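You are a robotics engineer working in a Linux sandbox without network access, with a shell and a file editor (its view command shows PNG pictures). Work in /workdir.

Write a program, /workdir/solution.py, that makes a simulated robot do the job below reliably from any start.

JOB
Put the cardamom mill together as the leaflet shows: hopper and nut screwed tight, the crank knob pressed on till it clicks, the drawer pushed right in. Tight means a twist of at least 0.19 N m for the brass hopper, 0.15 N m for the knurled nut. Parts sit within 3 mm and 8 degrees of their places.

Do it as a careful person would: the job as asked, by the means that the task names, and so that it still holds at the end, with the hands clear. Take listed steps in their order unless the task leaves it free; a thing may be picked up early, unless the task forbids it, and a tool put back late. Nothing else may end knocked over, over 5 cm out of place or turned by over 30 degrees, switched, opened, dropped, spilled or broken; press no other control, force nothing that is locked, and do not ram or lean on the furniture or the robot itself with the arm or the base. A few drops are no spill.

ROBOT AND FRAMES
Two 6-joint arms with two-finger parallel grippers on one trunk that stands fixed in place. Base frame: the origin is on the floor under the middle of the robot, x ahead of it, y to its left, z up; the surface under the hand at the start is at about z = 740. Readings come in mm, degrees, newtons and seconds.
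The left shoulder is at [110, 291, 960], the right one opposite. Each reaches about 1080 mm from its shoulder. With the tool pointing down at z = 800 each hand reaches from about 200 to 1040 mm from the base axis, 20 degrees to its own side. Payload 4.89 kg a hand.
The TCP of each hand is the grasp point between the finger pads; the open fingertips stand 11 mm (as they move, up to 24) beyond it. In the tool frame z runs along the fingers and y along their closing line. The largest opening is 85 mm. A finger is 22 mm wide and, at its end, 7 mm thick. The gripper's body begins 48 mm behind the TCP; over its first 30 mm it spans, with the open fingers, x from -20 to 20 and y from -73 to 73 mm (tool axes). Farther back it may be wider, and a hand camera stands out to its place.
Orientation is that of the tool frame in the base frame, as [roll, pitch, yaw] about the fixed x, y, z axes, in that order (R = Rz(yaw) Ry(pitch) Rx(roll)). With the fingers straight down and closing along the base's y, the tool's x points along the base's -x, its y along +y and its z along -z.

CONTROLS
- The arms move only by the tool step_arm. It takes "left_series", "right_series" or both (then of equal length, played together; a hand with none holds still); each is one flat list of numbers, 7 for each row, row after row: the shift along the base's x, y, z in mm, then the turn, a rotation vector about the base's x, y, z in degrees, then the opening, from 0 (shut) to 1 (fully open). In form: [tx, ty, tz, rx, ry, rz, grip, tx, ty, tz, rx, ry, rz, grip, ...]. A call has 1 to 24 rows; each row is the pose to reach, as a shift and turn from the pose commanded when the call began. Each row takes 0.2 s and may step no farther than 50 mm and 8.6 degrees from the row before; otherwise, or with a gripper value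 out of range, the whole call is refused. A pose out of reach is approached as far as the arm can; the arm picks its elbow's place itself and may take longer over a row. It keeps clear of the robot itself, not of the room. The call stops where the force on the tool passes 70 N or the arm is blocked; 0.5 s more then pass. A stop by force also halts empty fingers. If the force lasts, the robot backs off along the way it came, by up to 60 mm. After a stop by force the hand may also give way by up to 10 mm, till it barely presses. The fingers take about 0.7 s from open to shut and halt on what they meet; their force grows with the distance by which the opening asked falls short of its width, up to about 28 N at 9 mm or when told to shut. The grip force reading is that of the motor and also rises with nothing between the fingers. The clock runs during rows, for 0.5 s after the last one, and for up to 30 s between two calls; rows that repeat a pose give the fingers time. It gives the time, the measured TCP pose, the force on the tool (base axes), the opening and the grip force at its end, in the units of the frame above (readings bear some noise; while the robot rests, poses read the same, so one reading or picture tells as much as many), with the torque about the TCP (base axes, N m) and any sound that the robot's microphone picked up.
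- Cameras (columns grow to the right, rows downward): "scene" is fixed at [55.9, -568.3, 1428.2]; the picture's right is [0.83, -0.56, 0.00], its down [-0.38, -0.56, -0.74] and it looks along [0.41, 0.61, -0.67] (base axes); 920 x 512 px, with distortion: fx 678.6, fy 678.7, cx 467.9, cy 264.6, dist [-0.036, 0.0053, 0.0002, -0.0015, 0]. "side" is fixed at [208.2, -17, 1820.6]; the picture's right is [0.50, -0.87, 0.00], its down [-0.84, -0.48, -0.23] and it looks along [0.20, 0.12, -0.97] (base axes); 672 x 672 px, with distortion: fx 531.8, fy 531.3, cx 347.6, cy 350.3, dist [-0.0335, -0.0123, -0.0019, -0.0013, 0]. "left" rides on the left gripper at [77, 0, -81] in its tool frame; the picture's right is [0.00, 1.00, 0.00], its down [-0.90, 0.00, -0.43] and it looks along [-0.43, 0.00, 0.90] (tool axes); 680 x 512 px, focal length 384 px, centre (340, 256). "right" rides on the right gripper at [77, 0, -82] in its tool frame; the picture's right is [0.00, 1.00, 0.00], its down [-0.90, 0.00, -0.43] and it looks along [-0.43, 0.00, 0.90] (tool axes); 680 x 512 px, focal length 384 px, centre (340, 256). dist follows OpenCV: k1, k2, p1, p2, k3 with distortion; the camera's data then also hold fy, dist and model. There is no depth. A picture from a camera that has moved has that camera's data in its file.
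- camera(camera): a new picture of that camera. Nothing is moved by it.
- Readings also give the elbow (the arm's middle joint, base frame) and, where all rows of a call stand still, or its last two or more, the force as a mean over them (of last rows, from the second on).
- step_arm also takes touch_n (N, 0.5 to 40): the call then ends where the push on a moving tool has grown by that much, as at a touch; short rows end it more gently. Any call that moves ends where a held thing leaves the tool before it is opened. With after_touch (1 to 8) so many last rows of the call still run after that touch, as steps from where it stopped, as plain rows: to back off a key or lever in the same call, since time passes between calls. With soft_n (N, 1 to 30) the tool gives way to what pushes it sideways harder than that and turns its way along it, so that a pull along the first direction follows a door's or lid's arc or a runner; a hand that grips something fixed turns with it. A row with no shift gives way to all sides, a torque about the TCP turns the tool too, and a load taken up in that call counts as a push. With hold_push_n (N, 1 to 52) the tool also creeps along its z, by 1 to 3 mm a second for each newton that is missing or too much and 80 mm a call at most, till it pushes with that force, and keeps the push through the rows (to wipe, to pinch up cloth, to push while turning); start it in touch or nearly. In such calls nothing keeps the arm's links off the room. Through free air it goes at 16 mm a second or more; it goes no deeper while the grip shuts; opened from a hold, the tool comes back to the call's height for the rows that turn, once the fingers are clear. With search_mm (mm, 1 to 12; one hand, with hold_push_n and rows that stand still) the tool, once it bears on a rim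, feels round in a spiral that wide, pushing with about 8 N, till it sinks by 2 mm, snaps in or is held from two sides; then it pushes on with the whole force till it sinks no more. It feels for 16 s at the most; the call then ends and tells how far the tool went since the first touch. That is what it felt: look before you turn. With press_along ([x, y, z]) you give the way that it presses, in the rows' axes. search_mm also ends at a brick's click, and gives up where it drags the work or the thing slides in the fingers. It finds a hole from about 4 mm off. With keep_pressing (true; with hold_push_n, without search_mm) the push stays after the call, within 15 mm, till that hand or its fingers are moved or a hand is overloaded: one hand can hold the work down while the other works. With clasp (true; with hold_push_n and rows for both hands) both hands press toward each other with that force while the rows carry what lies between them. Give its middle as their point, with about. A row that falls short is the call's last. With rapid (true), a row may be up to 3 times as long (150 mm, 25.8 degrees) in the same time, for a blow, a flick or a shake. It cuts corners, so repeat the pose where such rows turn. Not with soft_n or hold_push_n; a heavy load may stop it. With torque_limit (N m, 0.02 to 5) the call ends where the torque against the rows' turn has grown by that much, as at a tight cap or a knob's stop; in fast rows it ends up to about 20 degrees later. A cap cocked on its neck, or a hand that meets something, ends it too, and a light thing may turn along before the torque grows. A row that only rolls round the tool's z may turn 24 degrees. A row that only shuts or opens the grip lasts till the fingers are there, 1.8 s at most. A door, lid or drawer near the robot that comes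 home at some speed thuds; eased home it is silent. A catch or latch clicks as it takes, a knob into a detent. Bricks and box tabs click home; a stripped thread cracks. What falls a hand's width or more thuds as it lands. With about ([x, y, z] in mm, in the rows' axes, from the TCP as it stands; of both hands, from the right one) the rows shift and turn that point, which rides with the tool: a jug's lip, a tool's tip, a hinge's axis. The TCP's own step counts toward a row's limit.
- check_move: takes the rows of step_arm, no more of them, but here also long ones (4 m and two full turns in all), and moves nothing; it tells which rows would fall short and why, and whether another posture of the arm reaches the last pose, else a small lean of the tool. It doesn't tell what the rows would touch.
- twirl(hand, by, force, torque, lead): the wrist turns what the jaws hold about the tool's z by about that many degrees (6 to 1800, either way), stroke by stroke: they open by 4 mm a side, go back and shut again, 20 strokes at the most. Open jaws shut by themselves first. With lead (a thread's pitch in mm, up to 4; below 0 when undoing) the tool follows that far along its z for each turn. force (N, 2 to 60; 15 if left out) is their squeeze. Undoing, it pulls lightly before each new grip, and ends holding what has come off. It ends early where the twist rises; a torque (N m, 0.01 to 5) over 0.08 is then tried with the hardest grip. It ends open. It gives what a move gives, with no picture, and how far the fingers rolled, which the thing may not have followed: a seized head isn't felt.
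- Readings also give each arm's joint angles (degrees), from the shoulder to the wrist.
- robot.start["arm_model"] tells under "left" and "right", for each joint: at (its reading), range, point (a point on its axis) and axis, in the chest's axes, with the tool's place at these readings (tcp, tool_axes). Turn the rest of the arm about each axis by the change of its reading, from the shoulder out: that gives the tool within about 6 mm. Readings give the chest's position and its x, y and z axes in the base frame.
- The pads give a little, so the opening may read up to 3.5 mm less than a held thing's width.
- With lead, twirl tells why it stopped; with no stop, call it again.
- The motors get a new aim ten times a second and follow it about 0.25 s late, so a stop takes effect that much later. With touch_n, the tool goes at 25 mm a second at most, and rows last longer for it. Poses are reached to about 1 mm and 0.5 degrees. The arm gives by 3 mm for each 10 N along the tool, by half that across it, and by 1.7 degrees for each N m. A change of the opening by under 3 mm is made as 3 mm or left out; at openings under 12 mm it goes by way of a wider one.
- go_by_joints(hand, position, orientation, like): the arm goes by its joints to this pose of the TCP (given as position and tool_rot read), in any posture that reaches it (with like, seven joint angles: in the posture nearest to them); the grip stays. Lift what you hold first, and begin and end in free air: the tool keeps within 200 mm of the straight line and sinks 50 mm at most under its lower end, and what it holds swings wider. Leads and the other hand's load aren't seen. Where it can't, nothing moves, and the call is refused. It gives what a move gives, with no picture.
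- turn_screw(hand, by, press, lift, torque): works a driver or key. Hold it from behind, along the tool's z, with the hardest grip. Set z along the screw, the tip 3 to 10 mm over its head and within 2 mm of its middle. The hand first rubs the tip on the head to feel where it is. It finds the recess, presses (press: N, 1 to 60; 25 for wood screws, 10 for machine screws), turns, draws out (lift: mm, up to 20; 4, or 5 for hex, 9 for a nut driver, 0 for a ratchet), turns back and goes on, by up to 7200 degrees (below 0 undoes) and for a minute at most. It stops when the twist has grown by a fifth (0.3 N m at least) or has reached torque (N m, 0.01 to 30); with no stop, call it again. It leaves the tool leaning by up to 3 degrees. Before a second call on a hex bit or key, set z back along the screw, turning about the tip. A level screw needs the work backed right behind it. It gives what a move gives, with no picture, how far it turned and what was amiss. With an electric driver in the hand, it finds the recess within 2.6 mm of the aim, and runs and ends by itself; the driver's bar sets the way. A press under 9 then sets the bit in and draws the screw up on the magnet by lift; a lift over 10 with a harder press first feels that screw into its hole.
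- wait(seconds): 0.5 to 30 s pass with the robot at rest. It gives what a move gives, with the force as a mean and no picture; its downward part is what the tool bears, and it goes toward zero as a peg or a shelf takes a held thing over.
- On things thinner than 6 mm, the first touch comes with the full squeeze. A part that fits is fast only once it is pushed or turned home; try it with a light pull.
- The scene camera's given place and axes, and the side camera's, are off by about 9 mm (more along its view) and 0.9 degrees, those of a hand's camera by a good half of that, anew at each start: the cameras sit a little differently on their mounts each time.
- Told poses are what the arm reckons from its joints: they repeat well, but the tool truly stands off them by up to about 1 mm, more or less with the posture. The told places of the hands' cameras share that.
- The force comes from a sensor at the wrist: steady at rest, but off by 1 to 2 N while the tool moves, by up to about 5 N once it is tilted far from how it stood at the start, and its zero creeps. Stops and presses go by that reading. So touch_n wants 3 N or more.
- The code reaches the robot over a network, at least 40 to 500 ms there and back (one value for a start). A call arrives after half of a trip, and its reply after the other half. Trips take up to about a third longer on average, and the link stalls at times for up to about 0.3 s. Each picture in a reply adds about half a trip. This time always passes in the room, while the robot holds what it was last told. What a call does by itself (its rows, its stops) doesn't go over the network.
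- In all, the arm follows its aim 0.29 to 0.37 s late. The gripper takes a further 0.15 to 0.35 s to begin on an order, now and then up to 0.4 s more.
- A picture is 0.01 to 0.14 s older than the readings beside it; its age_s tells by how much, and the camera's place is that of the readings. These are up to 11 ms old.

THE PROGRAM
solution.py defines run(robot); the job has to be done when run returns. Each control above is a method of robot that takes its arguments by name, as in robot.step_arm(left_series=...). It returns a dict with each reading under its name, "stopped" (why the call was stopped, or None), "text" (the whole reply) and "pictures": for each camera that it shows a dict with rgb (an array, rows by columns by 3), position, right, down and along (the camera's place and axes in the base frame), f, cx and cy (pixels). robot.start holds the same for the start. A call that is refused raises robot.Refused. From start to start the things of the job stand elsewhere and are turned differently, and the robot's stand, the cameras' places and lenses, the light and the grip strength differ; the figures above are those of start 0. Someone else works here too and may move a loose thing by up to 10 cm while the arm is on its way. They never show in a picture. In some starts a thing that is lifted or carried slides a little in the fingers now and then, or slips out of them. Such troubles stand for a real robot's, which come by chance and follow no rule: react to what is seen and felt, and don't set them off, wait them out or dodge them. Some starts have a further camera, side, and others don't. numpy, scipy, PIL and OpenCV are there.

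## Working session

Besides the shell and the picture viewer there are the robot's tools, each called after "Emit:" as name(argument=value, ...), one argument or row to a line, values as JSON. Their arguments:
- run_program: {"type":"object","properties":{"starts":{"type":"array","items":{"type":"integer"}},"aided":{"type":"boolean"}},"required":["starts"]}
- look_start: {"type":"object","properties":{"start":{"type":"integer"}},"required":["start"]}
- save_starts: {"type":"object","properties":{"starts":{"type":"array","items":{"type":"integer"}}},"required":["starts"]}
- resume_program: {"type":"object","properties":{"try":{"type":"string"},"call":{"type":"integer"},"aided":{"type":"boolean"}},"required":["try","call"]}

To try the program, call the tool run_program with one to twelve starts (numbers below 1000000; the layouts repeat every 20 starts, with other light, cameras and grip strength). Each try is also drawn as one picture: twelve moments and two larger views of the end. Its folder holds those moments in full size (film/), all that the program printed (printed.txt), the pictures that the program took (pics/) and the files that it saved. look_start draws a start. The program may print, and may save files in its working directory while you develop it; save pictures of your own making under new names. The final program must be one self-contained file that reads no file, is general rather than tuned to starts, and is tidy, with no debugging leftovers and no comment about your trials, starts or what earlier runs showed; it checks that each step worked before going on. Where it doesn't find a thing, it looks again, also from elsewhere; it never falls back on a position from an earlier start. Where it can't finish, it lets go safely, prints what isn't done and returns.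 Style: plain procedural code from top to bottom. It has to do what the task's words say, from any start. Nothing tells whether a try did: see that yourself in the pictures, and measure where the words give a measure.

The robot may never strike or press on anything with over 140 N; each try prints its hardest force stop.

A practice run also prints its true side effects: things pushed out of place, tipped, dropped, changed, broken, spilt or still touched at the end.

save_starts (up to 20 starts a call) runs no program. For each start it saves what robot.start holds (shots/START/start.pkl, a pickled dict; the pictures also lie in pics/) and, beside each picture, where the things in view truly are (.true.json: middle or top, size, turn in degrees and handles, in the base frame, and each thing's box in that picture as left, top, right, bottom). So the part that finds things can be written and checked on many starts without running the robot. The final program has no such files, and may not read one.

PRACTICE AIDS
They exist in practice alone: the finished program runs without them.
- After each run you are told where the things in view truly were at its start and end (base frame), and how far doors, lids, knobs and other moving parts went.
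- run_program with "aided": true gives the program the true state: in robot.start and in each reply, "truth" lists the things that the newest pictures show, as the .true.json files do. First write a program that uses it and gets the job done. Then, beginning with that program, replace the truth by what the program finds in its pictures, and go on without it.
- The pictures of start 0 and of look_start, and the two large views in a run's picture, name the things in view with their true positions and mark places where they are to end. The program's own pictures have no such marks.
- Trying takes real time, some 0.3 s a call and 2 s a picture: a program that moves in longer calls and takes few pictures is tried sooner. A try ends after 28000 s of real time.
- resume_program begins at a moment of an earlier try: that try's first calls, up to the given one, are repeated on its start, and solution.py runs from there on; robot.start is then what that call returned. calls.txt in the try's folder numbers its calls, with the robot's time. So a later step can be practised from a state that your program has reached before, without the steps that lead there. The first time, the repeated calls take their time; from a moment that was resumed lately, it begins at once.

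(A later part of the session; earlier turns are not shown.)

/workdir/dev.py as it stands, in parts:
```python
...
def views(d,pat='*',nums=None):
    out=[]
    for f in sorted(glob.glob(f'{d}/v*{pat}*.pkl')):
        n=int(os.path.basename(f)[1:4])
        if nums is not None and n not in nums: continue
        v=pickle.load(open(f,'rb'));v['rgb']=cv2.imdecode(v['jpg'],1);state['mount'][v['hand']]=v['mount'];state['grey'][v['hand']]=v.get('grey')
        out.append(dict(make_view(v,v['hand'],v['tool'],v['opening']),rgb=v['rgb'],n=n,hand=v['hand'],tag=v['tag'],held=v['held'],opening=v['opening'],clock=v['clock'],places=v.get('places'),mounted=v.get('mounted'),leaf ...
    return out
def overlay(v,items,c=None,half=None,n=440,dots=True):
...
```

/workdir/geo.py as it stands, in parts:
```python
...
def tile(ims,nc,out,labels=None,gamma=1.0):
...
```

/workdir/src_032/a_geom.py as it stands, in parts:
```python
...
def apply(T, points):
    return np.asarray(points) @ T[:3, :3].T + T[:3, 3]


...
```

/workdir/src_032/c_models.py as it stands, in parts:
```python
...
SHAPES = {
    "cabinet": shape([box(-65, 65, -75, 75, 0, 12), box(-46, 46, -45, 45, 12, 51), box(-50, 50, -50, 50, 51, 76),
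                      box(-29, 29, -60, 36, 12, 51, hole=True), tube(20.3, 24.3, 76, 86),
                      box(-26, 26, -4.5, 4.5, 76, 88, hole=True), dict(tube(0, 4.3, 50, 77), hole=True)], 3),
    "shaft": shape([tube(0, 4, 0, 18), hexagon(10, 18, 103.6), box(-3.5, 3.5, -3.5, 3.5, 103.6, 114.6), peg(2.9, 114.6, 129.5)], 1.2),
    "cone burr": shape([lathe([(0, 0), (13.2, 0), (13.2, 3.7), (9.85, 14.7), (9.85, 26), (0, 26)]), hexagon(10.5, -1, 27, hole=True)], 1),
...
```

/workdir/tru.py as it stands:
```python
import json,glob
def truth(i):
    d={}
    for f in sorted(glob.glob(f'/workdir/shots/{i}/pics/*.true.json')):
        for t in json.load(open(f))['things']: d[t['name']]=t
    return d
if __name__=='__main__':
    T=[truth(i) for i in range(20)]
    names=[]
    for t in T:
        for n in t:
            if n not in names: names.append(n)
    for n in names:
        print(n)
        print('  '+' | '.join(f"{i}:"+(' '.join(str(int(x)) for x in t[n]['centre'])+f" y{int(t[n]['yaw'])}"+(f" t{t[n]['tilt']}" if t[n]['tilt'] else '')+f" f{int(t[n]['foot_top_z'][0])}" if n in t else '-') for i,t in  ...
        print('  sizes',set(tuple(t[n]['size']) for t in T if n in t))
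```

Emit:
run_program(
  starts=[145,152,154,156,140,141,148,158],
)

```text
start 145: the program ran to its end; ended at 1203 s after 570 calls; force stops 0; side effects: none; picture: runs/032_start145/film.png
truly, at the start (base frame, mm): mill cabinet middle [533.0, -39.0, 783.0], turned -62.0 degrees; mill shaft middle [565.0, -233.0, 815.0], turned -90.0 degrees; cone burr middle [414.0, -383.0, 753.0], turned -131.0 degrees; ring burr middle [662.0, 225.0, 751.0], turned -5.0 degrees; bearing ring middle [467.0, 162.0, 757.0], turned 173.0 degrees; hopper lid middle [347.0, 250.0, 755.0], turned -59.0 degrees; crank arm middle [529.0, -389.0, 758.0], turned 98.0 degrees; thick washer middle [415.0, -233.0, 760.0], turned -90.0 degrees; mill drawer middle [323.0, 117.0, 767.0], turned -96.0 degrees; brass hopper middle [551.0, 332.0, 769.0], turned -49.0 degrees; knurled nut middle [490.0, -233.0, 757.0], turned 90.0 degrees; crank knob middle [474.0, -339.0, 763.0], turned -60.0 degrees; draining board middle [455.0, -275.0, 753.0], turned -90.0 degrees; leaflet middle [758.0, -38.0, 873.0], turned -91.0 degrees; bamboo board middle [452.0, 187.0, 745.0], turned -85.0 degrees
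truly, at the end (base frame, mm): mill cabinet middle [533.0, -38.0, 783.0], turned -71.0 degrees; mill shaft middle [533.0, -38.0, 861.0], turned -167.0 degrees; cone burr middle [533.0, -38.0, 829.0], turned 142.0 degrees; ring burr middle [532.0, -38.0, 827.0], turned -73.0 degrees; bearing ring middle [533.0, -38.0, 875.0], turned 64.0 degrees; hopper lid middle [533.0, -38.0, 887.0], turned -71.0 degrees; crank arm middle [544.0, -71.0, 911.0], turned -72.0 degrees; thick washer middle [534.0, -39.0, 914.0], turned 147.0 degrees; mill drawer middle [518.0, -43.0, 771.0], turned -72.0 degrees; brass hopper middle [533.0, -38.0, 845.0], turned 6.0 degrees; knurled nut middle [533.0, -39.0, 923.0], turned -29.0 degrees; crank knob middle [556.0, -106.0, 922.0], turned 119.0 degrees
crank: the crank won't go on
The mill is put together.

start 152: the program ran to its end; ended at 971 s after 450 calls; force stops 0; side effects: none; picture: runs/032_start152/film.png
truly, at the start (base frame, mm): mill cabinet middle [725.0, 7.0, 783.0], turned 173.0 degrees; mill shaft middle [715.0, -183.0, 815.0], turned -90.0 degrees; cone burr middle [485.0, -324.0, 753.0], turned 164.0 degrees; ring burr middle [718.0, 175.0, 761.0], turned 76.0 degrees; bearing ring middle [623.0, 186.0, 757.0], turned -90.0 degrees; hopper lid middle [621.0, 348.0, 751.0], turned -92.0 degrees; crank arm middle [772.0, -327.0, 752.0], turned 2.0 degrees; thick washer middle [565.0, -183.0, 760.0], turned -90.0 degrees; mill drawer middle [503.0, 168.0, 767.0], turned -4.0 degrees; brass hopper middle [708.0, 279.0, 779.0], turned 90.0 degrees; knurled nut middle [605.0, -259.0, 757.0], turned 9.0 degrees; crank knob middle [611.0, -338.0, 753.0], turned -154.0 degrees; draining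 board middle [605.0, -225.0, 753.0], turned -90.0 degrees; bamboo board middle [603.0, 234.0, 745.0], turned -90.0 degrees
truly, at the end (base frame, mm): mill cabinet middle [725.0, 8.0, 783.0], turned 172.0 degrees; mill shaft middle [725.0, 8.0, 861.0], turned 165.0 degrees; cone burr middle [725.0, 8.0, 829.0], turned -81.0 degrees; ring burr middle [725.0, 8.0, 827.0], turned 172.0 degrees; bearing ring middle [725.0, 8.0, 875.0], turned -9.0 degrees; hopper lid middle [725.0, 7.0, 887.0], turned -78.0 degrees; crank arm middle [690.0, 13.0, 912.0], turned 172.0 degrees; thick washer middle [724.0, 7.0, 914.0], turned 6.0 degrees; mill drawer middle [728.0, 23.0, 771.0], turned 172.0 degrees; brass hopper middle [725.0, 8.0, 845.0], turned 161.0 degrees; knurled nut middle [724.0, 8.0, 923.0], turned 158.0 degrees; crank knob middle [655.0, 17.0, 923.0], turned -13.0 degrees
The mill is put together.

start 154: the program ran to its end; ended at 1105 s after 475 calls; force stops 0; side effects: none; picture: runs/032_start154/film.png
truly, at the start (base frame, mm): mill cabinet middle [511.0, 4.0, 783.0], turned -84.0 degrees; mill shaft middle [565.0, -183.0, 815.0], turned -90.0 degrees; cone burr middle [489.0, -344.0, 751.0], turned 169.0 degrees; ring burr middle [622.0, 329.0, 756.0], turned -138.0 degrees; bearing ring middle [339.0, 138.0, 757.0], turned -154.0 degrees; hopper lid middle [417.0, 407.0, 745.0], turned 69.0 degrees; crank arm middle [407.0, -328.0, 752.0], turned 175.0 degrees; thick washer middle [415.0, -183.0, 760.0], turned -90.0 degrees; mill drawer middle [477.0, 178.0, 767.0], turned 15.0 degrees; brass hopper middle [513.0, 293.0, 779.0], turned 135.0 degrees; knurled nut middle [490.0, -183.0, 757.0], turned 90.0 degrees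; crank knob middle [490.0, -267.0, 767.0], turned 90.0 degrees; leaflet middle [739.0, -55.0, 873.0], turned -89.0 degrees; draining board middle [455.0, -225.0, 753.0], turned -90.0 degrees; bamboo board middle [456.0, 224.0, 745.0], turned -87.0 degrees
truly, at the end (base frame, mm): mill cabinet middle [513.0, 4.0, 783.0], turned -88.0 degrees; mill shaft middle [513.0, 3.0, 861.0], turned 85.0 degrees; cone burr middle [513.0, 4.0, 829.0], turned -28.0 degrees; ring burr middle [513.0, 4.0, 827.0], turned 92.0 degrees; bearing ring middle [513.0, 4.0, 875.0], turned -90.0 degrees; hopper lid middle [513.0, 4.0, 887.0], turned 85.0 degrees; crank arm middle [514.0, -31.0, 911.0], turned -88.0 degrees; thick washer middle [513.0, 2.0, 914.0], turned 124.0 degrees; mill drawer middle [498.0, 3.0, 771.0], turned -88.0 degrees; brass hopper middle [513.0, 4.0, 845.0], turned -158.0 degrees; knurled nut middle [513.0, 3.0, 923.0], turned -24.0 degrees; crank knob middle [515.0, -67.0, 922.0], turned -143.0 degrees
The mill is put together.

start 156: the program ran to its end; ended at 987 s after 450 calls; force stops 0; side effects: none; picture: runs/032_start156/film.png
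truly, at the start (base frame, mm): mill cabinet middle [538.0, -111.0, 783.0], turned -54.0 degrees; mill shaft middle [565.0, -283.0, 815.0], turned -90.0 degrees; cone burr middle [379.0, -441.0, 753.0], turned 129.0 degrees; ring burr middle [589.0, 101.0, 761.0], turned 156.0 degrees; bearing ring middle [475.0, 87.0, 757.0], turned -90.0 degrees; hopper lid middle [353.0, 212.0, 755.0], turned 2.0 degrees; crank arm middle [573.0, -426.0, 758.0], turned 164.0 degrees; thick washer middle [415.0, -283.0, 760.0], turned -90.0 degrees; mill drawer middle [351.0, 74.0, 767.0], turned 69.0 degrees; brass hopper middle [539.0, 241.0, 777.0], turned -18.0 degrees; knurled nut middle [492.0, -268.0, 757.0], turned -97.0 degrees; crank knob middle [418.0, -387.0, 763.0], turned -121.0 degrees; leaflet middle [801.0, -167.0, 873.0], turned -82.0 degrees; draining board middle [455.0, -325.0, 753.0], turned -90.0 degrees; bamboo board middle [455.0, 135.0, 745.0], turned -90.0 degrees
truly, at the end (base frame, mm): mill cabinet middle [540.0, -110.0, 783.0], turned -62.0 degrees; mill shaft middle [540.0, -111.0, 861.0], turned -159.0 degrees; cone burr middle [540.0, -111.0, 829.0], turned 30.0 degrees; ring burr middle [539.0, -111.0, 827.0], turned 118.0 degrees; bearing ring middle [540.0, -111.0, 875.0], turned -66.0 degrees; hopper lid middle [540.0, -111.0, 887.0], turned 33.0 degrees; crank arm middle [557.0, -142.0, 911.0], turned -62.0 degrees; thick washer middle [541.0, -112.0, 914.0], turned 158.0 degrees; mill drawer middle [526.0, -117.0, 771.0], turned -62.0 degrees; brass hopper middle [540.0, -110.0, 845.0], turned 21.0 degrees; knurled nut middle [541.0, -113.0, 923.0], turned -166.0 degrees; crank knob middle [574.0, -174.0, 921.0], turned 54.0 degrees
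The mill is put together.

start 140: the program ran to its end; ended at 1035 s after 465 calls; force stops 0; side effects: none; picture: runs/032_start140/film.png
truly, at the start (base frame, mm): mill cabinet middle [482.0, 92.0, 783.0], turned -84.0 degrees; mill shaft middle [515.0, -83.0, 815.0], turned -90.0 degrees; cone burr middle [578.0, -221.0, 753.0], turned -50.0 degrees; ring burr middle [544.0, 286.0, 761.0], turned -132.0 degrees; bearing ring middle [438.0, 275.0, 757.0], turned -95.0 degrees; hopper lid middle [304.0, 429.0, 755.0], turned -54.0 degrees; crank arm middle [368.0, -220.0, 760.0], turned 47.0 degrees; thick washer middle [365.0, -83.0, 760.0], turned -90.0 degrees; mill drawer middle [268.0, 311.0, 767.0], turned 116.0 degrees; brass hopper middle [508.0, 477.0, 769.0], turned -60.0 degrees; knurled nut middle [429.0, -100.0, 757.0], turned 13.0 degrees; crank knob middle [440.0, -167.0, 767.0], turned 90.0 degrees; leaflet middle [721.0, 98.0, 873.0], turned -83.0 degrees; draining board middle [405.0, -125.0, 753.0], turned -90.0 degrees; bamboo board middle [405.0, 335.0, 745.0], turned -90.0 degrees
truly, at the end (base frame, mm): mill cabinet middle [504.0, 161.0, 783.0], turned -94.0 degrees; mill shaft middle [505.0, 160.0, 861.0], turned 169.0 degrees; cone burr middle [505.0, 161.0, 829.0], turned 175.0 degrees; ring burr middle [504.0, 161.0, 827.0], turned 86.0 degrees; bearing ring middle [504.0, 161.0, 875.0], turned -93.0 degrees; hopper lid middle [505.0, 161.0, 887.0], turned 7.0 degrees; crank arm middle [502.0, 126.0, 911.0], turned -94.0 degrees; thick washer middle [505.0, 160.0, 914.0], turned 111.0 degrees; mill drawer middle [490.0, 162.0, 771.0], turned -94.0 degrees; brass hopper middle [504.0, 161.0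, 845.0], turned -31.0 degrees; knurled nut middle [505.0, 160.0, 923.0], turned -134.0 degrees; crank knob middle [500.0, 90.0, 923.0], turned 25.0 degrees
cabinet: the cabinet isn't where it was
The mill is put together.

start 141: the program ran to its end; ended at 942 s after 429 calls; force stops 0; side effects: none; picture: runs/032_start141/film.png
truly, at the start (base frame, mm): mill cabinet middle [484.0, 44.0, 783.0], turned 174.0 degrees; mill shaft middle [515.0, -133.0, 815.0], turned -90.0 degrees; cone burr middle [389.0, -239.0, 763.0], turned -95.0 degrees; ring burr middle [516.0, 254.0, 761.0], turned 93.0 degrees; bearing ring middle [416.0, 233.0, 757.0], turned -91.0 degrees; hopper lid middle [406.0, 314.0, 755.0], turned -22.0 degrees; crank arm middle [304.0, -279.0, 759.0], turned -126.0 degrees; thick washer middle [365.0, -133.0, 760.0], turned -90.0 degrees; mill drawer middle [276.0, 206.0, 767.0], turned 72.0 degrees; brass hopper middle [502.0, 325.0, 779.0], turned 89.0 degrees; knurled nut middle [412.0, -142.0, 757.0], turned -155.0 degrees; crank knob middle [400.0, -284.0, 753.0], turned 180.0 degrees; bamboo board middle [396.0, 281.0, 745.0], turned -91.0 degrees; draining board middle [405.0, -175.0, 753.0], turned -90.0 degrees; leaflet middle [718.0, 124.0, 873.0], turned -101.0 degrees
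truly, at the end (base frame, mm): mill cabinet middle [483.0, 43.0, 783.0], turned 163.0 degrees; mill shaft middle [483.0, 43.0, 861.0], turned -25.0 degrees; cone burr middle [483.0, 43.0, 829.0], turned 28.0 degrees; ring burr middle [483.0, 43.0, 827.0], turned -18.0 degrees; bearing ring middle [483.0, 43.0, 875.0], turned 162.0 degrees; hopper lid middle [483.0, 43.0, 887.0], turned 30.0 degrees; crank arm middle [450.0, 54.0, 911.0], turned 162.0 degrees; thick washer middle [482.0, 43.0, 914.0], turned 29.0 degrees; mill drawer middle [488.0, 57.0, 771.0], turned 163.0 degrees; brass hopper middle [483.0, 43.0, 845.0], turned 152.0 degrees; knurled nut middle [482.0, 44.0, 923.0], turned -40.0 degrees; crank knob middle [415.0, 65.0, 922.0], turned 23.0 degrees
The mill is put together.

start 148: the program ran to its end; ended at 1773 s after 798 calls; force stops 0; side effects: none; picture: runs/032_start148/film.png
truly, at the start (base frame, mm): mill cabinet middle [522.0, 62.0, 783.0], turned -6.0 degrees; mill shaft middle [515.0, -83.0, 815.0], turned -90.0 degrees; cone burr middle [473.0, -246.0, 753.0], turned -47.0 degrees; ring burr middle [563.0, 456.0, 751.0], turned -167.0 degrees; bearing ring middle [273.0, 345.0, 757.0], turned -97.0 degrees; hopper lid middle [465.0, 505.0, 745.0], turned -48.0 degrees; crank arm middle [556.0, -224.0, 752.0], turned 0.0 degrees; thick washer middle [365.0, -83.0, 760.0], turned -90.0 degrees; mill drawer middle [305.0, 231.0, 766.0], turned -161.0 degrees; brass hopper middle [510.0, 380.0, 779.0], turned 90.0 degrees; knurled nut middle [403.0, -155.0, 757.0], turned 10.0 degrees; crank knob middle [395.0, -244.0, 753.0], turned 140.0 degrees; leaflet middle [742.0, 45.0, 873.0], turned -95.0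 degrees; draining board middle [405.0, -125.0, 753.0], turned -90.0 degrees; bamboo board middle [405.0, 335.0, 745.0], turned -90.0 degrees
truly, at the end (base frame, mm): mill cabinet middle [519.0, 104.0, 783.0], turned -28.0 degrees; mill shaft middle [520.0, 104.0, 861.0], turned 172.0 degrees; cone burr middle [520.0, 104.0, 829.0], turned -7.0 degrees; ring burr middle [519.0, 104.0, 827.0], turned 153.0 degrees; bearing ring middle [520.0, 104.0, 875.0], turned 150.0 degrees; hopper lid middle [521.0, 104.0, 887.0], turned -89.0 degrees; crank arm middle [525.0, 139.0, 909.0], turned 82.0 degrees; thick washer middle [521.0, 105.0, 914.0], turned -80.0 degrees; mill drawer middle [305.0, 231.0, 766.0], turned -161.0 degrees; brass hopper middle [519.0, 104.0, 845.0], turned 132.0 degrees; knurled nut middle [382.0, -173.0, 762.0], turned 29.0 degrees; crank knob middle [395.0, -244.0, 753.0], turned 140.0 degrees
shaft: the cabinet isn't where it was
shaft: the grip on the shaft failed
shaft: the left arm was held up
shaft: the shaft slipped out
shaft: the grip on the shaft failed
crank: the crank won't go on
nut: the nut slipped out
nut: the nut slipped out
nut: the nut isn't found
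nut: the nut isn't found
Not done: nut, knob, crank's direction, drawer, last check of the crank

start 158: the program ran to its end; ended at 1016 s after 443 calls; force stops 0; side effects: none; picture: runs/032_start158/film.png
truly, at the start (base frame, mm): mill cabinet middle [449.0, -59.0, 783.0], turned -85.0 degrees; mill shaft middle [515.0, -233.0, 815.0], turned -90.0 degrees; cone burr middle [369.0, -386.0, 752.0], turned -26.0 degrees; ring burr middle [565.0, 155.0, 758.0], turned 55.0 degrees; bearing ring middle [425.0, 137.0, 757.0], turned -90.0 degrees; hopper lid middle [416.0, 286.0, 753.0], turned 80.0 degrees; crank arm middle [539.0, -322.0, 762.0], turned 47.0 degrees; thick washer middle [365.0, -233.0, 760.0], turned -90.0 degrees; mill drawer middle [280.0, 157.0, 767.0], turned 25.0 degrees; brass hopper middle [510.0, 230.0, 779.0], turned 90.0 degrees; knurled nut middle [454.0, -275.0, 757.0], turned -1.0 degrees; crank knob middle [428.0, -390.0, 753.0], turned -31.0 degrees; leaflet middle [734.0, -152.0, 873.0], turned -84.0 degrees; draining board middle [405.0, -275.0, 753.0], turned -90.0 degrees; bamboo board middle [405.0, 185.0, 745.0], turned -90.0 degrees
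truly, at the end (base frame, mm): mill cabinet middle [450.0, -60.0, 783.0], turned -94.0 degrees; mill shaft middle [451.0, -61.0, 861.0], turned 168.0 degrees; cone burr middle [451.0, -60.0, 829.0], turned 117.0 degrees; ring burr middle [450.0, -61.0, 827.0], turned 85.0 degrees; bearing ring middle [451.0, -61.0, 875.0], turned -89.0 degrees; hopper lid middle [451.0, -61.0, 887.0], turned -37.0 degrees; crank arm middle [449.0, -96.0, 911.0], turned -94.0 degrees; thick washer middle [451.0, -62.0, 914.0], turned 124.0 degrees; mill drawer middle [435.0, -58.0, 771.0], turned -94.0 degrees; brass hopper middle [450.0, -60.0, 845.0], turned 151.0 degrees; knurled nut middle [451.0, -63.0, 923.0], turned -95.0 degrees; crank knob middle [446.0, -132.0, 922.0], turned 70.0 degrees
The mill is put together.
```

```bash
cd /workdir && python3 sumlog.py runs/032_start148 runs/032_start145 runs/032_start158 runs/032_start156 runs/032_start140
```

```text
##### runs/032_start148 [1758 v193 c484] TRO

  <survey 0> 
  62 v12 cabinet: {shift cabinet by [ 0. 20.  0.] yaw -12.0 tilt [-0.  0.]} 
  131 v15 cabinet: 
  147 v17 shaft: c.65 L c.63 h.26/.38 cab0.18 
   !!! 177 v21 shaft the cabinet isn't where it was 
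  <survey 196> 
  252 v33 shaft: c.70 L(stage) c.70 
  316 v36 shaft: c.66 L c.67 
   !!! 340 v39 shaft the grip on the shaft failed 
  <survey 346> 
  402 v51 shaft: c.67 L c.65 h.25/.34 {step_arm None ['left hand out of reach, approached as far as the arm can: row 5 (row 5: joint 4 at its end (1 is at the shoulder); short by 5.0 m} {step_arm None ['left hand out of reach, approached as far as the arm can: row 1 (row 1: joint 4 at its end (1 is at the shoulder); short by 9.0 m} 
   !!! 464 v55 shaft the left arm was held up 
   !!! 474 v55 shaft the shaft slipped out 
  <survey 479> 
  534 v67 shaft: c.77 L c.71 
   !!! 590 v70 shaft the grip on the shaft failed 
  <survey 596> 
  652 v82 shaft: c.69 L c.71 h.74/.74 z56.1 far-0.2(.72) 
  728 v88 cone: c.54 R c.54 h.41/.50 z101.0 far1.2(.56) 
  789 v94 ring: c.70 L c.78 h.68/.68 z76.8 far-0.0(.61) 
  848 v100 hopper: c.76 L c.73 h.69/.69 z82.4 far0.8(.69) 
  955 v106 bearing: c.60 R c.59 h.60/.62 z128.7 far0.2(.64) 
  1016 v112 lid: c.77 L c.81 h.28/.34 z142.0 far1.0(.71) 
  1069 v118 crank: c.64 R c.68 h.60/.63 z163.6 >163.6 z163.8 >163.8 z163.5 >163.5 z163.7 >163.7 z163.6 >163.6 z163.8 >163.8 z163.5 >163.5 z163.4 >163.4 z163.5 >163.5 z163.6 >163.6 h.62/.62 z163.5 >163.4 z163.4 >163.3 z163.5 >163.5 z163.3 >163.4 z163.4 >163.4 z163.3 >163.3 z163.3 >163.3 z163.1 >163.2 z163.1 >163.2 z163.4 >163.4 h.59/.61 z163.2 >163.2 z163.4 >163.4 z163.3 >163.3 z163.3 >163.3 z163.3 >163.4 z163.3 >163.3 z163.2 >163.2 z163.2 >163.1 z163.4 >163.4 z163.3 >163.3 
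   !!! 1279 v124 crank the crank won't go on 
  <survey 1296> 
  1352 v136 crank: c.66 L c.68 h.70/.71 z161.2 far1.0(.69) 
  1399 v142 washer: c.63 L c.64 h.73/.75 z173.0 far0.7(.70) 
  1441 v148 nut: c.62 R c.57 {step_arm stopped in row 4 (right hand): the held thing left the tool; the commanded pose is now the measured one []} 
   !!! 1470 v151 nut the nut slipped out 
  <survey 1475> 
  1530 v163 nut: c.49 R(stage) c.46 
  1589 v166 nut: c.59 R(stage) c.49 {step_arm stopped in row 5 (right hand): the held thing left the tool; the commanded pose is now the measured one []} 
   !!! 1624 v169 nut the nut slipped out 
  <survey 1631> 
   !!! 1687 v181 nut the nut isn't found 
  <survey 1704> 
   !!! 1758 v193 nut the nut isn't found
##### runs/032_start145 [1198 v106 c364] cra

  <survey 0> 
  57 v12 cabinet: 
  108 v14 shaft: c.78 R c.71 h.75/.75 z56.3 far-0.0(.75) 
  158 v20 cone: c.65 R c.69 h.56/.60 z102.4 far-0.3(.63) 
  209 v26 ring: c.62 L c.85 h.69/.69 z76.8 far0.3(.65) 
  267 v32 hopper: c.69 L c.70 h.64/.64 z82.6 far0.5(.65) 
  372 v38 bearing: c.67 L c.66 h.62/.63 z128.4 far0.3(.64) 
  420 v44 lid: c.69 L c.76 h.65/.65 z142.9 far1.2(.74) 
  462 v50 crank: c.73 R c.72 h.71/.80 z164.0 >164.0 z164.1 >164.1 z163.7 >163.7 z164.0 >163.9 z164.0 >164.1 z164.7 >164.0 z164.0 >164.0 z164.2 >164.1 z163.9 >163.9 z164.0 >164.0 h.81/.81 z164.1 >164.0 z163.9 >163.9 z164.0 >164.0 z164.1 >164.1 z164.1 >164.1 z164.2 >164.2 z163.8 >163.8 z164.1 >164.1 z163.9 >163.9 z163.9 >163.8 h.80/.80 z173.8 >164.0 >164.0 z164.1 >164.2 z164.1 >164.2 z165.5 >164.2 >164.3 z164.3 >164.3 z164.0 >164.1 z164.1 >164.2 z164.4 >164.2 z164.1 >163.9 z164.2 >164.3 
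   !!! 659 v56 crank the crank won't go on 
  <survey 678> 
  728 v68 crank: c.78 R c.77 h.68/.73 z161.2 far1.5(.71) 
  777 v74 washer: c.78 R c.71 h.73/.76 z175.1 far0.4(.73) 
  816 v80 nut: c.68 R c.70 h.65/.66 z182.2 far0.3(.67) 
  1040 v87 knob: c.85 R c.90 h.78/.90 z169.9 {step_arm None ['heard: snap']} far0.4(.82) 
  1100 v93 crank: off-156.0 [-136.11 29.42] off0.8 [ 0.39 -0.95] 
  1136 v98 drawer: c.68 R c.74 h.71/.72 y-52.15 far0.7(.61) 
  1192 v104 crank: off0.3 [ 0.86 -0.32]
##### runs/032_start158 [1011 v94 c253] cran

  <survey 0> 
  59 v12 cabinet: 
  106 v14 shaft: c.59 R c.64 h.73/.73 z56.6 far0.6(.66) 
  151 v20 cone: c.66 R(stage) c.62 
  190 v23 cone: c.63 R c.59 h.68/.68 z102.9 far0.3(.63) 
  239 v29 ring: c.74 R c.72 h.55/.56 z77.1 far0.1(.78) 
  292 v35 hopper: c.80 L c.81 h.74/.74 z83.0 far0.9(.72) 
  399 v41 bearing: c.71 L c.75 h.70/.71 z128.7 far1.3(.67) 
  446 v47 lid: c.77 L c.84 h.73/.73 z143.2 far1.5(.79) 
  495 v53 crank: c.70 R c.77 h.74/.81 z160.4 far1.5(.64) 
  540 v59 washer: c.71 R c.71 h.76/.77 z172.5 far1.2(.68) 
  580 v65 nut: c.62 R c.68 h.66/.66 z182.0 far0.7(.60) 
  804 v72 knob: c.78 R(stage) c.84 
  846 v75 knob: c.84 R c.89 h.74/.88 z169.6 {step_arm None ['heard: snap']} far-0.1(.73) 
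  907 v81 crank: off-173.1 [-141.96 8.7 ] off0.6 [ 1.4 -0.75] 
  944 v86 drawer: c.67 R c.71 h.72/.72 y-55.06 far0.3(.58) 
  1005 v92 crank: off0.4 [ 1.85 -0.46]
##### runs/032_start156 [982 v89 c272] crank

  <survey 0> 
  58 v12 cabinet: 
  104 v14 shaft: c.64 R c.73 h.67/.68 z57.1 far-0.1(.66) 
  148 v20 cone: c.58 R c.61 h.57/.62 z101.8 far0.4(.62) 
  200 v26 ring: c.68 R c.67 h.63/.66 z77.0 far0.2(.77) 
  249 v32 hopper: c.67 L c.68 h.63/.62 z83.2 far1.0(.63) 
  356 v38 bearing: c.67 L c.67 h.59/.59 z128.6 far1.2(.67) 
  402 v44 lid: c.69 L c.73 h.65/.65 z143.5 far2.0(.73) 
  444 v50 crank: c.60 R c.72 h.27/.47 z158.5 far1.8(.62) 
  489 v56 washer: c.69 R c.66 h.69/.69 z172.9 far0.8(.80) 
  527 v62 nut: c.65 R c.68 h.65/.67 z181.9 far-0.1(.64) 
  752 v69 knob: c.84 R c.82 h.88/.88 z182.7 >182.5 z182.4 >182.4 z182.5 >182.3 z182.3 >182.3 z182.4 >182.4 z182.3 >182.3 z182.6 >182.4 z182.5 >182.4 z182.6 >182.2 z182.2 >182.2 h.87/.87 z182.3 >182.2 z182.3 >182.1 z180.6 >166.1 {step_arm None ['heard: snap']} far0.8(.73) 
  879 v76 crank: off-140.4 [-125.88 46.26] off-0.2 [1.56 0.24] 
  913 v81 drawer: c.65 R c.68 h.77/.77 y-53.51 far0.2(.63) 
  976 v87 crank: off-0.3 [1.89 0.44]
##### runs/032_start140 [1030 v105 c264] cra

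  <survey 0> 
  56 v12 cabinet: cab0.12 
   !!! 98 v14 cabinet the cabinet isn't where it was 
  <survey 108> 
  155 v26 cabinet: 
  177 v28 shaft: c.69 L c.76 h.71/.72 z56.1 far0.6(.67) 
  219 v34 cone: c.48 R c.52 h.38/.43 z101.7 far0.9(.49) 
  270 v40 ring: c.70 L c.77 h.51/.53 z104.4 far0.6(.65) 
  321 v46 hopper: c.73 L c.71 h.69/.70 z83.0 far0.9(.74) 
  422 v52 bearing: c.73 L c.68 h.67/.66 z128.7 far1.5(.63) 
  466 v58 lid: c.72 L c.81 h.72/.73 z143.3 far1.2(.83) 
  506 v64 crank: c.52 R c.66 h.74/.74 z161.1 cab0.54 far1.3(.50) 
  550 v70 washer: c.63 R c.57 h.54/.54 z173.6 cab0.53 far1.7(.53) 
  590 v76 nut: c.57 R c.58 h.54/.55 z181.6 far-0.4(.55) 
  824 v83 knob: c.76 R c.80 h.72/.78 z166.7 {step_arm None ['heard: snap']} far0.8(.76) 
  889 v89 crank: off180.0 [-142.7 -0.01] off2.4 [ 0.08 -2.96] off-0.7 [0.56 0.84] 
  957 v97 drawer: c.65 L c.70 h.65/.66 y-52.16 far0.5(.57) 
  1024 v103 crank: off0.1 [ 0.21 -0.16]
```

```bash
cd /workdir && grep -n -A12 "== crank pick" runs/032_start145/log.txt | cut -c1-260 | head -60; echo; grep -n -A12 "== crank pick" runs/032_start148/log.txt | cut -c1-260 | head -16
```

```text
130:[462 v50 c117] == crank pick cpu 87
131-[474 v52 c120] flips crank [0.73 0.25]
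132-[474 v52 c120] close crank [ 533.56 -420.91  741.01] yaw 97.5 tilt [ 0.87 -7.97] 0.73 unlike 1.9
133-[474 v52 c120] route crank right True pick [ 533.43 -420.48  766.04   -1.92   -0.42  113.03] place [533.05 -35.79 923.55  -9.91   1.31  52.47] 0.0
134-[480 v53 c122] close crank [ 533.6  -420.9   741.18] yaw 97.4 tilt [ 0.4  -8.05] 0.72 unlike 1.6
135-[485 v53 c124] gripped crank 19.9 off [-0.4   0.02  0.1 ] F [-1.1 -0.5 -0.5]
136-[486 v53 c125] == crank put cpu 88
137-[491 v54 c126] held crank | [-0.06  0.31 -0.26] [-1.56 -0.32 -0.62] 0.71 | [ 1.82  0.26 -2.9 ] [-1.92  0.9  -0.65] 0.80
138-[491 v54 c126] cabinet [532.04 -39.5  739.21] yaw -71.1 tilt [-0.  0.] 0.84 moved [-0.38 -0.41 -0.02]
139-[491 v54 c126] spin [532.   -39.51 795.25] yaw 172.4 tilt [ 0.28 -0.01] 0.72 [532.03 -39.53 795.29] yaw 172.5 tilt [ 0.26 -0.  ] 0.72
140-[491 v54 c126] shaft tip [  0.24   0.56 185.54] 172.4 0.72
141-[498 v54 c128] peck crank [0. 0. 0.] 3 z 164.0 goal 159.6 F [-1.1 -0.3  0.2] lat [ 0.18 -0.27]
142-[499 v54 c129] peck crank [ 0.18 -0.27  0.  ] 6 z 164.0 goal 159.6 F [-1.1 -0.1  0.6] lat [0.2 0.2]
--
221:[728 v68 c246] == crank pick cpu 98
222-[743 v70 c249] flips crank [0.78 0.2 ]
223-[743 v70 c249] close crank [ 531.73 -281.88  750.41] yaw -60.3 tilt [-0.1  -0.32] 0.78 unlike 0.7
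224-[743 v70 c249] route crank right True pick [ 531.69 -282.03  776.01    0.32   -0.1   -60.65] place [532.14 -39.12 924.39   0.    -0.    57.2 ] 0.0
225-[748 v71 c251] close crank [ 531.71 -281.86  750.23] yaw -60.3 tilt [-0.26 -0.1 ] 0.77 unlike 1.2
226-[753 v71 c253] gripped crank 19.9 off [-0.15  0.27 -0.47] F [-0.9  0.3 -0.1]
227-[755 v71 c254] == crank put cpu 99
228-[762 v72 c256] held crank | [ 0.09  0.49 -0.21] [-1.14  0.    0.14] 0.68 | [ 1.49  0.44 -2.18] [-1.33  1.02  0.11] 0.73
229-[762 v72 c256] cabinet [532.24 -38.5  739.19] yaw -71.1 tilt [-0.  0.] 0.77 moved [-0.56  0.29  0.  ]
230-[762 v72 c256] spin [532.15 -38.64 795.24] yaw 173.1 tilt [0.39 0.85] 0.57 [532.13 -38.65 795.26] yaw 174.7 tilt [0.38 0.84] 0.56
231-[762 v72 c256] shaft tip [ -1.41   1.33 185.53] 173.1 0.57
232-[769 v72 c258] peck crank [0. 0. 0.] 3 z 161.2 goal 159.6 F [-0.8  0.2  0.4] lat [-0.09  0.14]
233-[770 v72 c259] == crank inspect cpu 100

247:[1069 v118 c249] == crank pick cpu 285
248-[1082 v120 c252] flips crank [0.64 0.21]
249-[1082 v120 c252] close crank [ 522.41 -224.3   739.65] yaw 0.3 tilt [-0.81  0.27] 0.64 unlike 1.0
250-[1082 v120 c252] route crank right True pick [ 521.98 -224.16  770.25   -0.27   -0.81  -97.34] place [519.21 104.26 929.4    0.    -0.   -50.39] 1.0
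251-[1087 v121 c254] close crank [ 522.4  -224.26  740.16] yaw 0.3 tilt [-0.55 -0.23] 0.68 unlike 1.3
252-[1092 v121 c256] gripped crank 20.0 off [ 0.18  0.1  -0.03] F [0.9 0.1 0.7]
253-[1094 v121 c257] == crank put cpu 287
254-[1099 v122 c258] held crank | [ 1.   -0.49  0.53] [2.73 0.66 0.92] 0.60 | [-0.66 -0.11  3.39] [-0.08 -0.85 -0.41] 0.63
255-[1099 v122 c258] cabinet [518.82 103.82 739.26] yaw -28.0 tilt [-0.01 -0.02] 0.73 moved [-0.15 -0.62  0.06]
256-[1099 v122 c258] spin [518.72 103.76 795.32] yaw -11.1 tilt [ 0.29 -0.05] 0.52 [518.68 103.7  795.39] yaw -10.7 tilt [ 0.3  -0.01] 0.53
257-[1099 v122 c258] shaft tip [  0.57   0.18 185.56] -11.1 0.52
258-[1106 v122 c260] peck crank [0. 0. 0.] 3 z 163.6 goal 159.6 F [ 0.4 -0.1  1.7] lat [ 0.27 -0.12]
259-[1108 v122 c261] peck crank [ 0.27 -0.12  0.  ] 6 z 163.6 goal 159.6 F [ 0.6 -0.1  1.9] lat [0.1 0.1]
--
336:[1352 v136 c374] == crank pick cpu 297
337-[1365 v138 c376] flips crank [0.66 0.19]
```

```bash
cd /workdir && cat show.py && cat dev.py && ls runs/032_start145/*crank* runs/032_start148/*crank*
```

```text
"""usage: show.py dir name nums... : overlay of places[name] (or held) in those views -> /tmp/o.png"""
import sys
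from dev import *
d,name=sys.argv[1:3];nums=[int(x) for x in sys.argv[3:]]
ims=[]
for v in views(d,nums=nums):
    if name=='full': ims.append(v['rgb']);continue
    P=dict(v['places']);P.update({n:v['tool']@h for hand,(n,h) in v['held'].items() if hand==v['hand']})
    items=[(SHAPES[name],P[name])]
    ims+= [overlay(v,items,half=max(45,SHAPES[name]['reach']*1.2),dots=k) for k in (0,1)]
tile(ims,4 if name!='full' else 2,'/tmp/o.png')
import glob,pickle,os,time,json,functools,itertools,re
import numpy as np, cv2
from scipy.spatial.transform import Rotation
from scipy.ndimage import maximum_filter1d
from geo import tile
from tru import truth
np.set_printoptions(precision=2,suppress=True,linewidth=200)
for f in sorted(glob.glob('/workdir/src/*.py')): exec(compile(open(f).read(),f,'exec'))
NAMES={'cabinet':'mill cabinet','shaft':'mill shaft','cone burr':'cone burr','ring burr':'ring burr','hopper':'brass hopper','bearing ring':'bearing ring','lid':'hopper lid','crank':'crank arm','washer':'thick washer','nut':'knurled nut','knob':'crank knob','drawer':'mill drawer','draining board':'draining board','bamboo board':'bamboo board'}
QUIET=[0]
state.update(held={},grey={},fast=set(),stuck=set(),doubt=False,breadth=600,barred=[],heard='',hand='right',surveys=0,first=([],{}),mount=dict.fromkeys(HANDS,NOMINAL_MOUNT))
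def stage(t): pass
def log(*a):
    if not QUIET[0]: print(*a)
def ps(T): return f"{T[:3,3]} yaw {heading(T[:3,0]):.1f} tilt {T[:2,2]*57.3}"
def views(d,pat='*',nums=None):
    out=[]
    for f in sorted(glob.glob(f'{d}/v*{pat}*.pkl')):
        n=int(os.path.basename(f)[1:4])
        if nums is not None and n not in nums: continue
        v=pickle.load(open(f,'rb'));v['rgb']=cv2.imdecode(v['jpg'],1);state['mount'][v['hand']]=v['mount'];state['grey'][v['hand']]=v.get('grey')
        out.append(dict(make_view(v,v['hand'],v['tool'],v['opening']),rgb=v['rgb'],n=n,hand=v['hand'],tag=v['tag'],held=v['held'],opening=v['opening'],clock=v['clock'],places=v.get('places'),mounted=v.get('mounted'),leaflet=v.get('leaflet')))
    return out
def overlay(v,items,c=None,half=None,n=440,dots=True):
    m,T=items[0]
    if c is None: c=apply(T,m['middle'])
    if half is None: half=m['reach']*1.05
    C=v['camera'];a=unit(c-C[:3,3]);r=unit(np.cross(C[:3,1],a))*-1;d=np.cross(a,r)
    g=np.linspace(-half,half,n);P=c+g[None,:,None]*r+g[:,None,None]*d
    uv=project(v,P).astype(np.float32)
    im=cv2.remap(v['rgb'],uv[...,0],uv[...,1],cv2.INTER_CUBIC)
    im=(255*(im/255.)**0.75).astype(np.uint8)
    if dots:
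      for k,(m,T) in enumerate(items):
        p,t=visible_edges(m,T,v,[x for j,x in enumerate(items) if j!=k]);w=apply(T,p)-C[:3,3]
        w=w*(norm(c-C[:3,3])/(w@a))[:,None]
        for x,y in zip((w@r+half)/(2*half)*(n-1),(w@d+half)/(2*half)*(n-1)):
            cv2.circle(im,(int(round(x*8)),int(round(y*8))),8,[(0,255,0),(255,0,255),(0,255,255),(255,255,0)][k%4],-1,cv2.LINE_AA,3)
    return im
runs/032_start145/v051_right_crank_pick.pkl
runs/032_start145/v052_right_crank_pick.pkl
runs/032_start145/v053_right_crank_pick.pkl
runs/032_start145/v054_right_crank_put.pkl
runs/032_start145/v055_right_crank_put.pkl
runs/032_start145/v056_right_crank_put.pkl
runs/032_start145/v069_right_crank_pick.pkl
runs/032_start145/v070_right_crank_pick.pkl
runs/032_start145/v071_right_crank_pick.pkl
runs/032_start145/v072_right_crank_put.pkl
runs/032_start145/v073_right_crank_inspect.pkl
runs/032_start145/v074_right_crank_inspect.pkl
runs/032_start145/v094_right_crank_turn.pkl
runs/032_start145/v095_right_crank_turn.pkl
runs/032_start145/v096_right_crank_turn.pkl
runs/032_start145/v097_right_crank_turn.pkl
runs/032_start145/v098_right_crank_turn.pkl
runs/032_start145/v105_right_crank_turn.pkl
runs/032_start145/v106_right_crank_turn.pkl
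runs/032_start148/v119_right_crank_pick.pkl
runs/032_start148/v120_right_crank_pick.pkl
runs/032_start148/v121_right_crank_pick.pkl
runs/032_start148/v122_right_crank_put.pkl
runs/032_start148/v123_right_crank_put.pkl
runs/032_start148/v124_right_crank_put.pkl
runs/032_start148/v137_left_crank_pick.pkl
runs/032_start148/v138_left_crank_pick.pkl
runs/032_start148/v139_left_crank_pick.pkl
runs/032_start148/v140_left_crank_put.pkl
runs/032_start148/v141_left_crank_inspect.pkl
runs/032_start148/v142_left_crank_inspect.pkl
```

```bash
cd /workdir && python3 - <<'EOF'
from dev import *
ims=[]
for d,nums in (('runs/032_start145',[54,55,72]),('runs/032_start148',[122,123,140])):
  for v in views(d,nums=nums):
    n,h=v['held'][v['hand']]
    items=[(SHAPES['crank'],v['tool']@h)]
    ims+= [overlay(v,items,c=apply(v['tool']@h,[15,0,5]),half=45,dots=k,n=330) for k in (0,1)]
tile(ims,4,'/tmp/o.png')
EOF
grep -n "held crank" runs/032_start14[58]/log.txt | cut -c1-220
```

```text
runs/032_start145/log.txt:137:[491 v54 c126] held crank | [-0.06  0.31 -0.26] [-1.56 -0.32 -0.62] 0.71 | [ 1.82  0.26 -2.9 ] [-1.92  0.9  -0.65] 0.80
runs/032_start145/log.txt:161:[546 v55 c158] held crank | [-0.23  0.08 -0.03] [-0.27 -0.81  0.22] 0.81 | [-0.18  0.1  -0.08] [-0.44 -0.77  0.2 ] 0.81
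runs/032_start145/log.txt:185:[601 v56 c190] held crank | [ 0.27  0.   -0.03] [-0.29  0.88 -0.04] 0.80 | [ 0.3   0.01 -0.07] [-0.39  0.91 -0.06] 0.80
runs/032_start145/log.txt:228:[762 v72 c256] held crank | [ 0.09  0.49 -0.21] [-1.14  0.    0.14] 0.68 | [ 1.49  0.44 -2.18] [-1.33  1.02  0.11] 0.73
runs/032_start148/log.txt:254:[1099 v122 c258] held crank | [ 1.   -0.49  0.53] [2.73 0.66 0.92] 0.60 | [-0.66 -0.11  3.39] [-0.08 -0.85 -0.41] 0.63
runs/032_start148/log.txt:278:[1160 v123 c290] held crank | [-0.08  0.02  0.1 ] [ 0.45 -0.17  0.1 ] 0.62 | [-0.07 -0.03  1.5 ] [-0.71  7.79  0.18] 0.62
runs/032_start148/log.txt:302:[1221 v124 c322] held crank | [-0.03 -0.03  0.06] [ 0.4   0.38 -0.07] 0.59 | [-0.05 -0.08  1.4 ] [-0.61  7.74  0.17] 0.61
runs/032_start148/log.txt:343:[1382 v140 c382] held crank | [ 0.19  0.22 -0.45] [ 0.55  0.8  -0.28] 0.70 | [ 0.21  0.22 -0.59] [ 0.66  0.8  -0.3 ] 0.71
```

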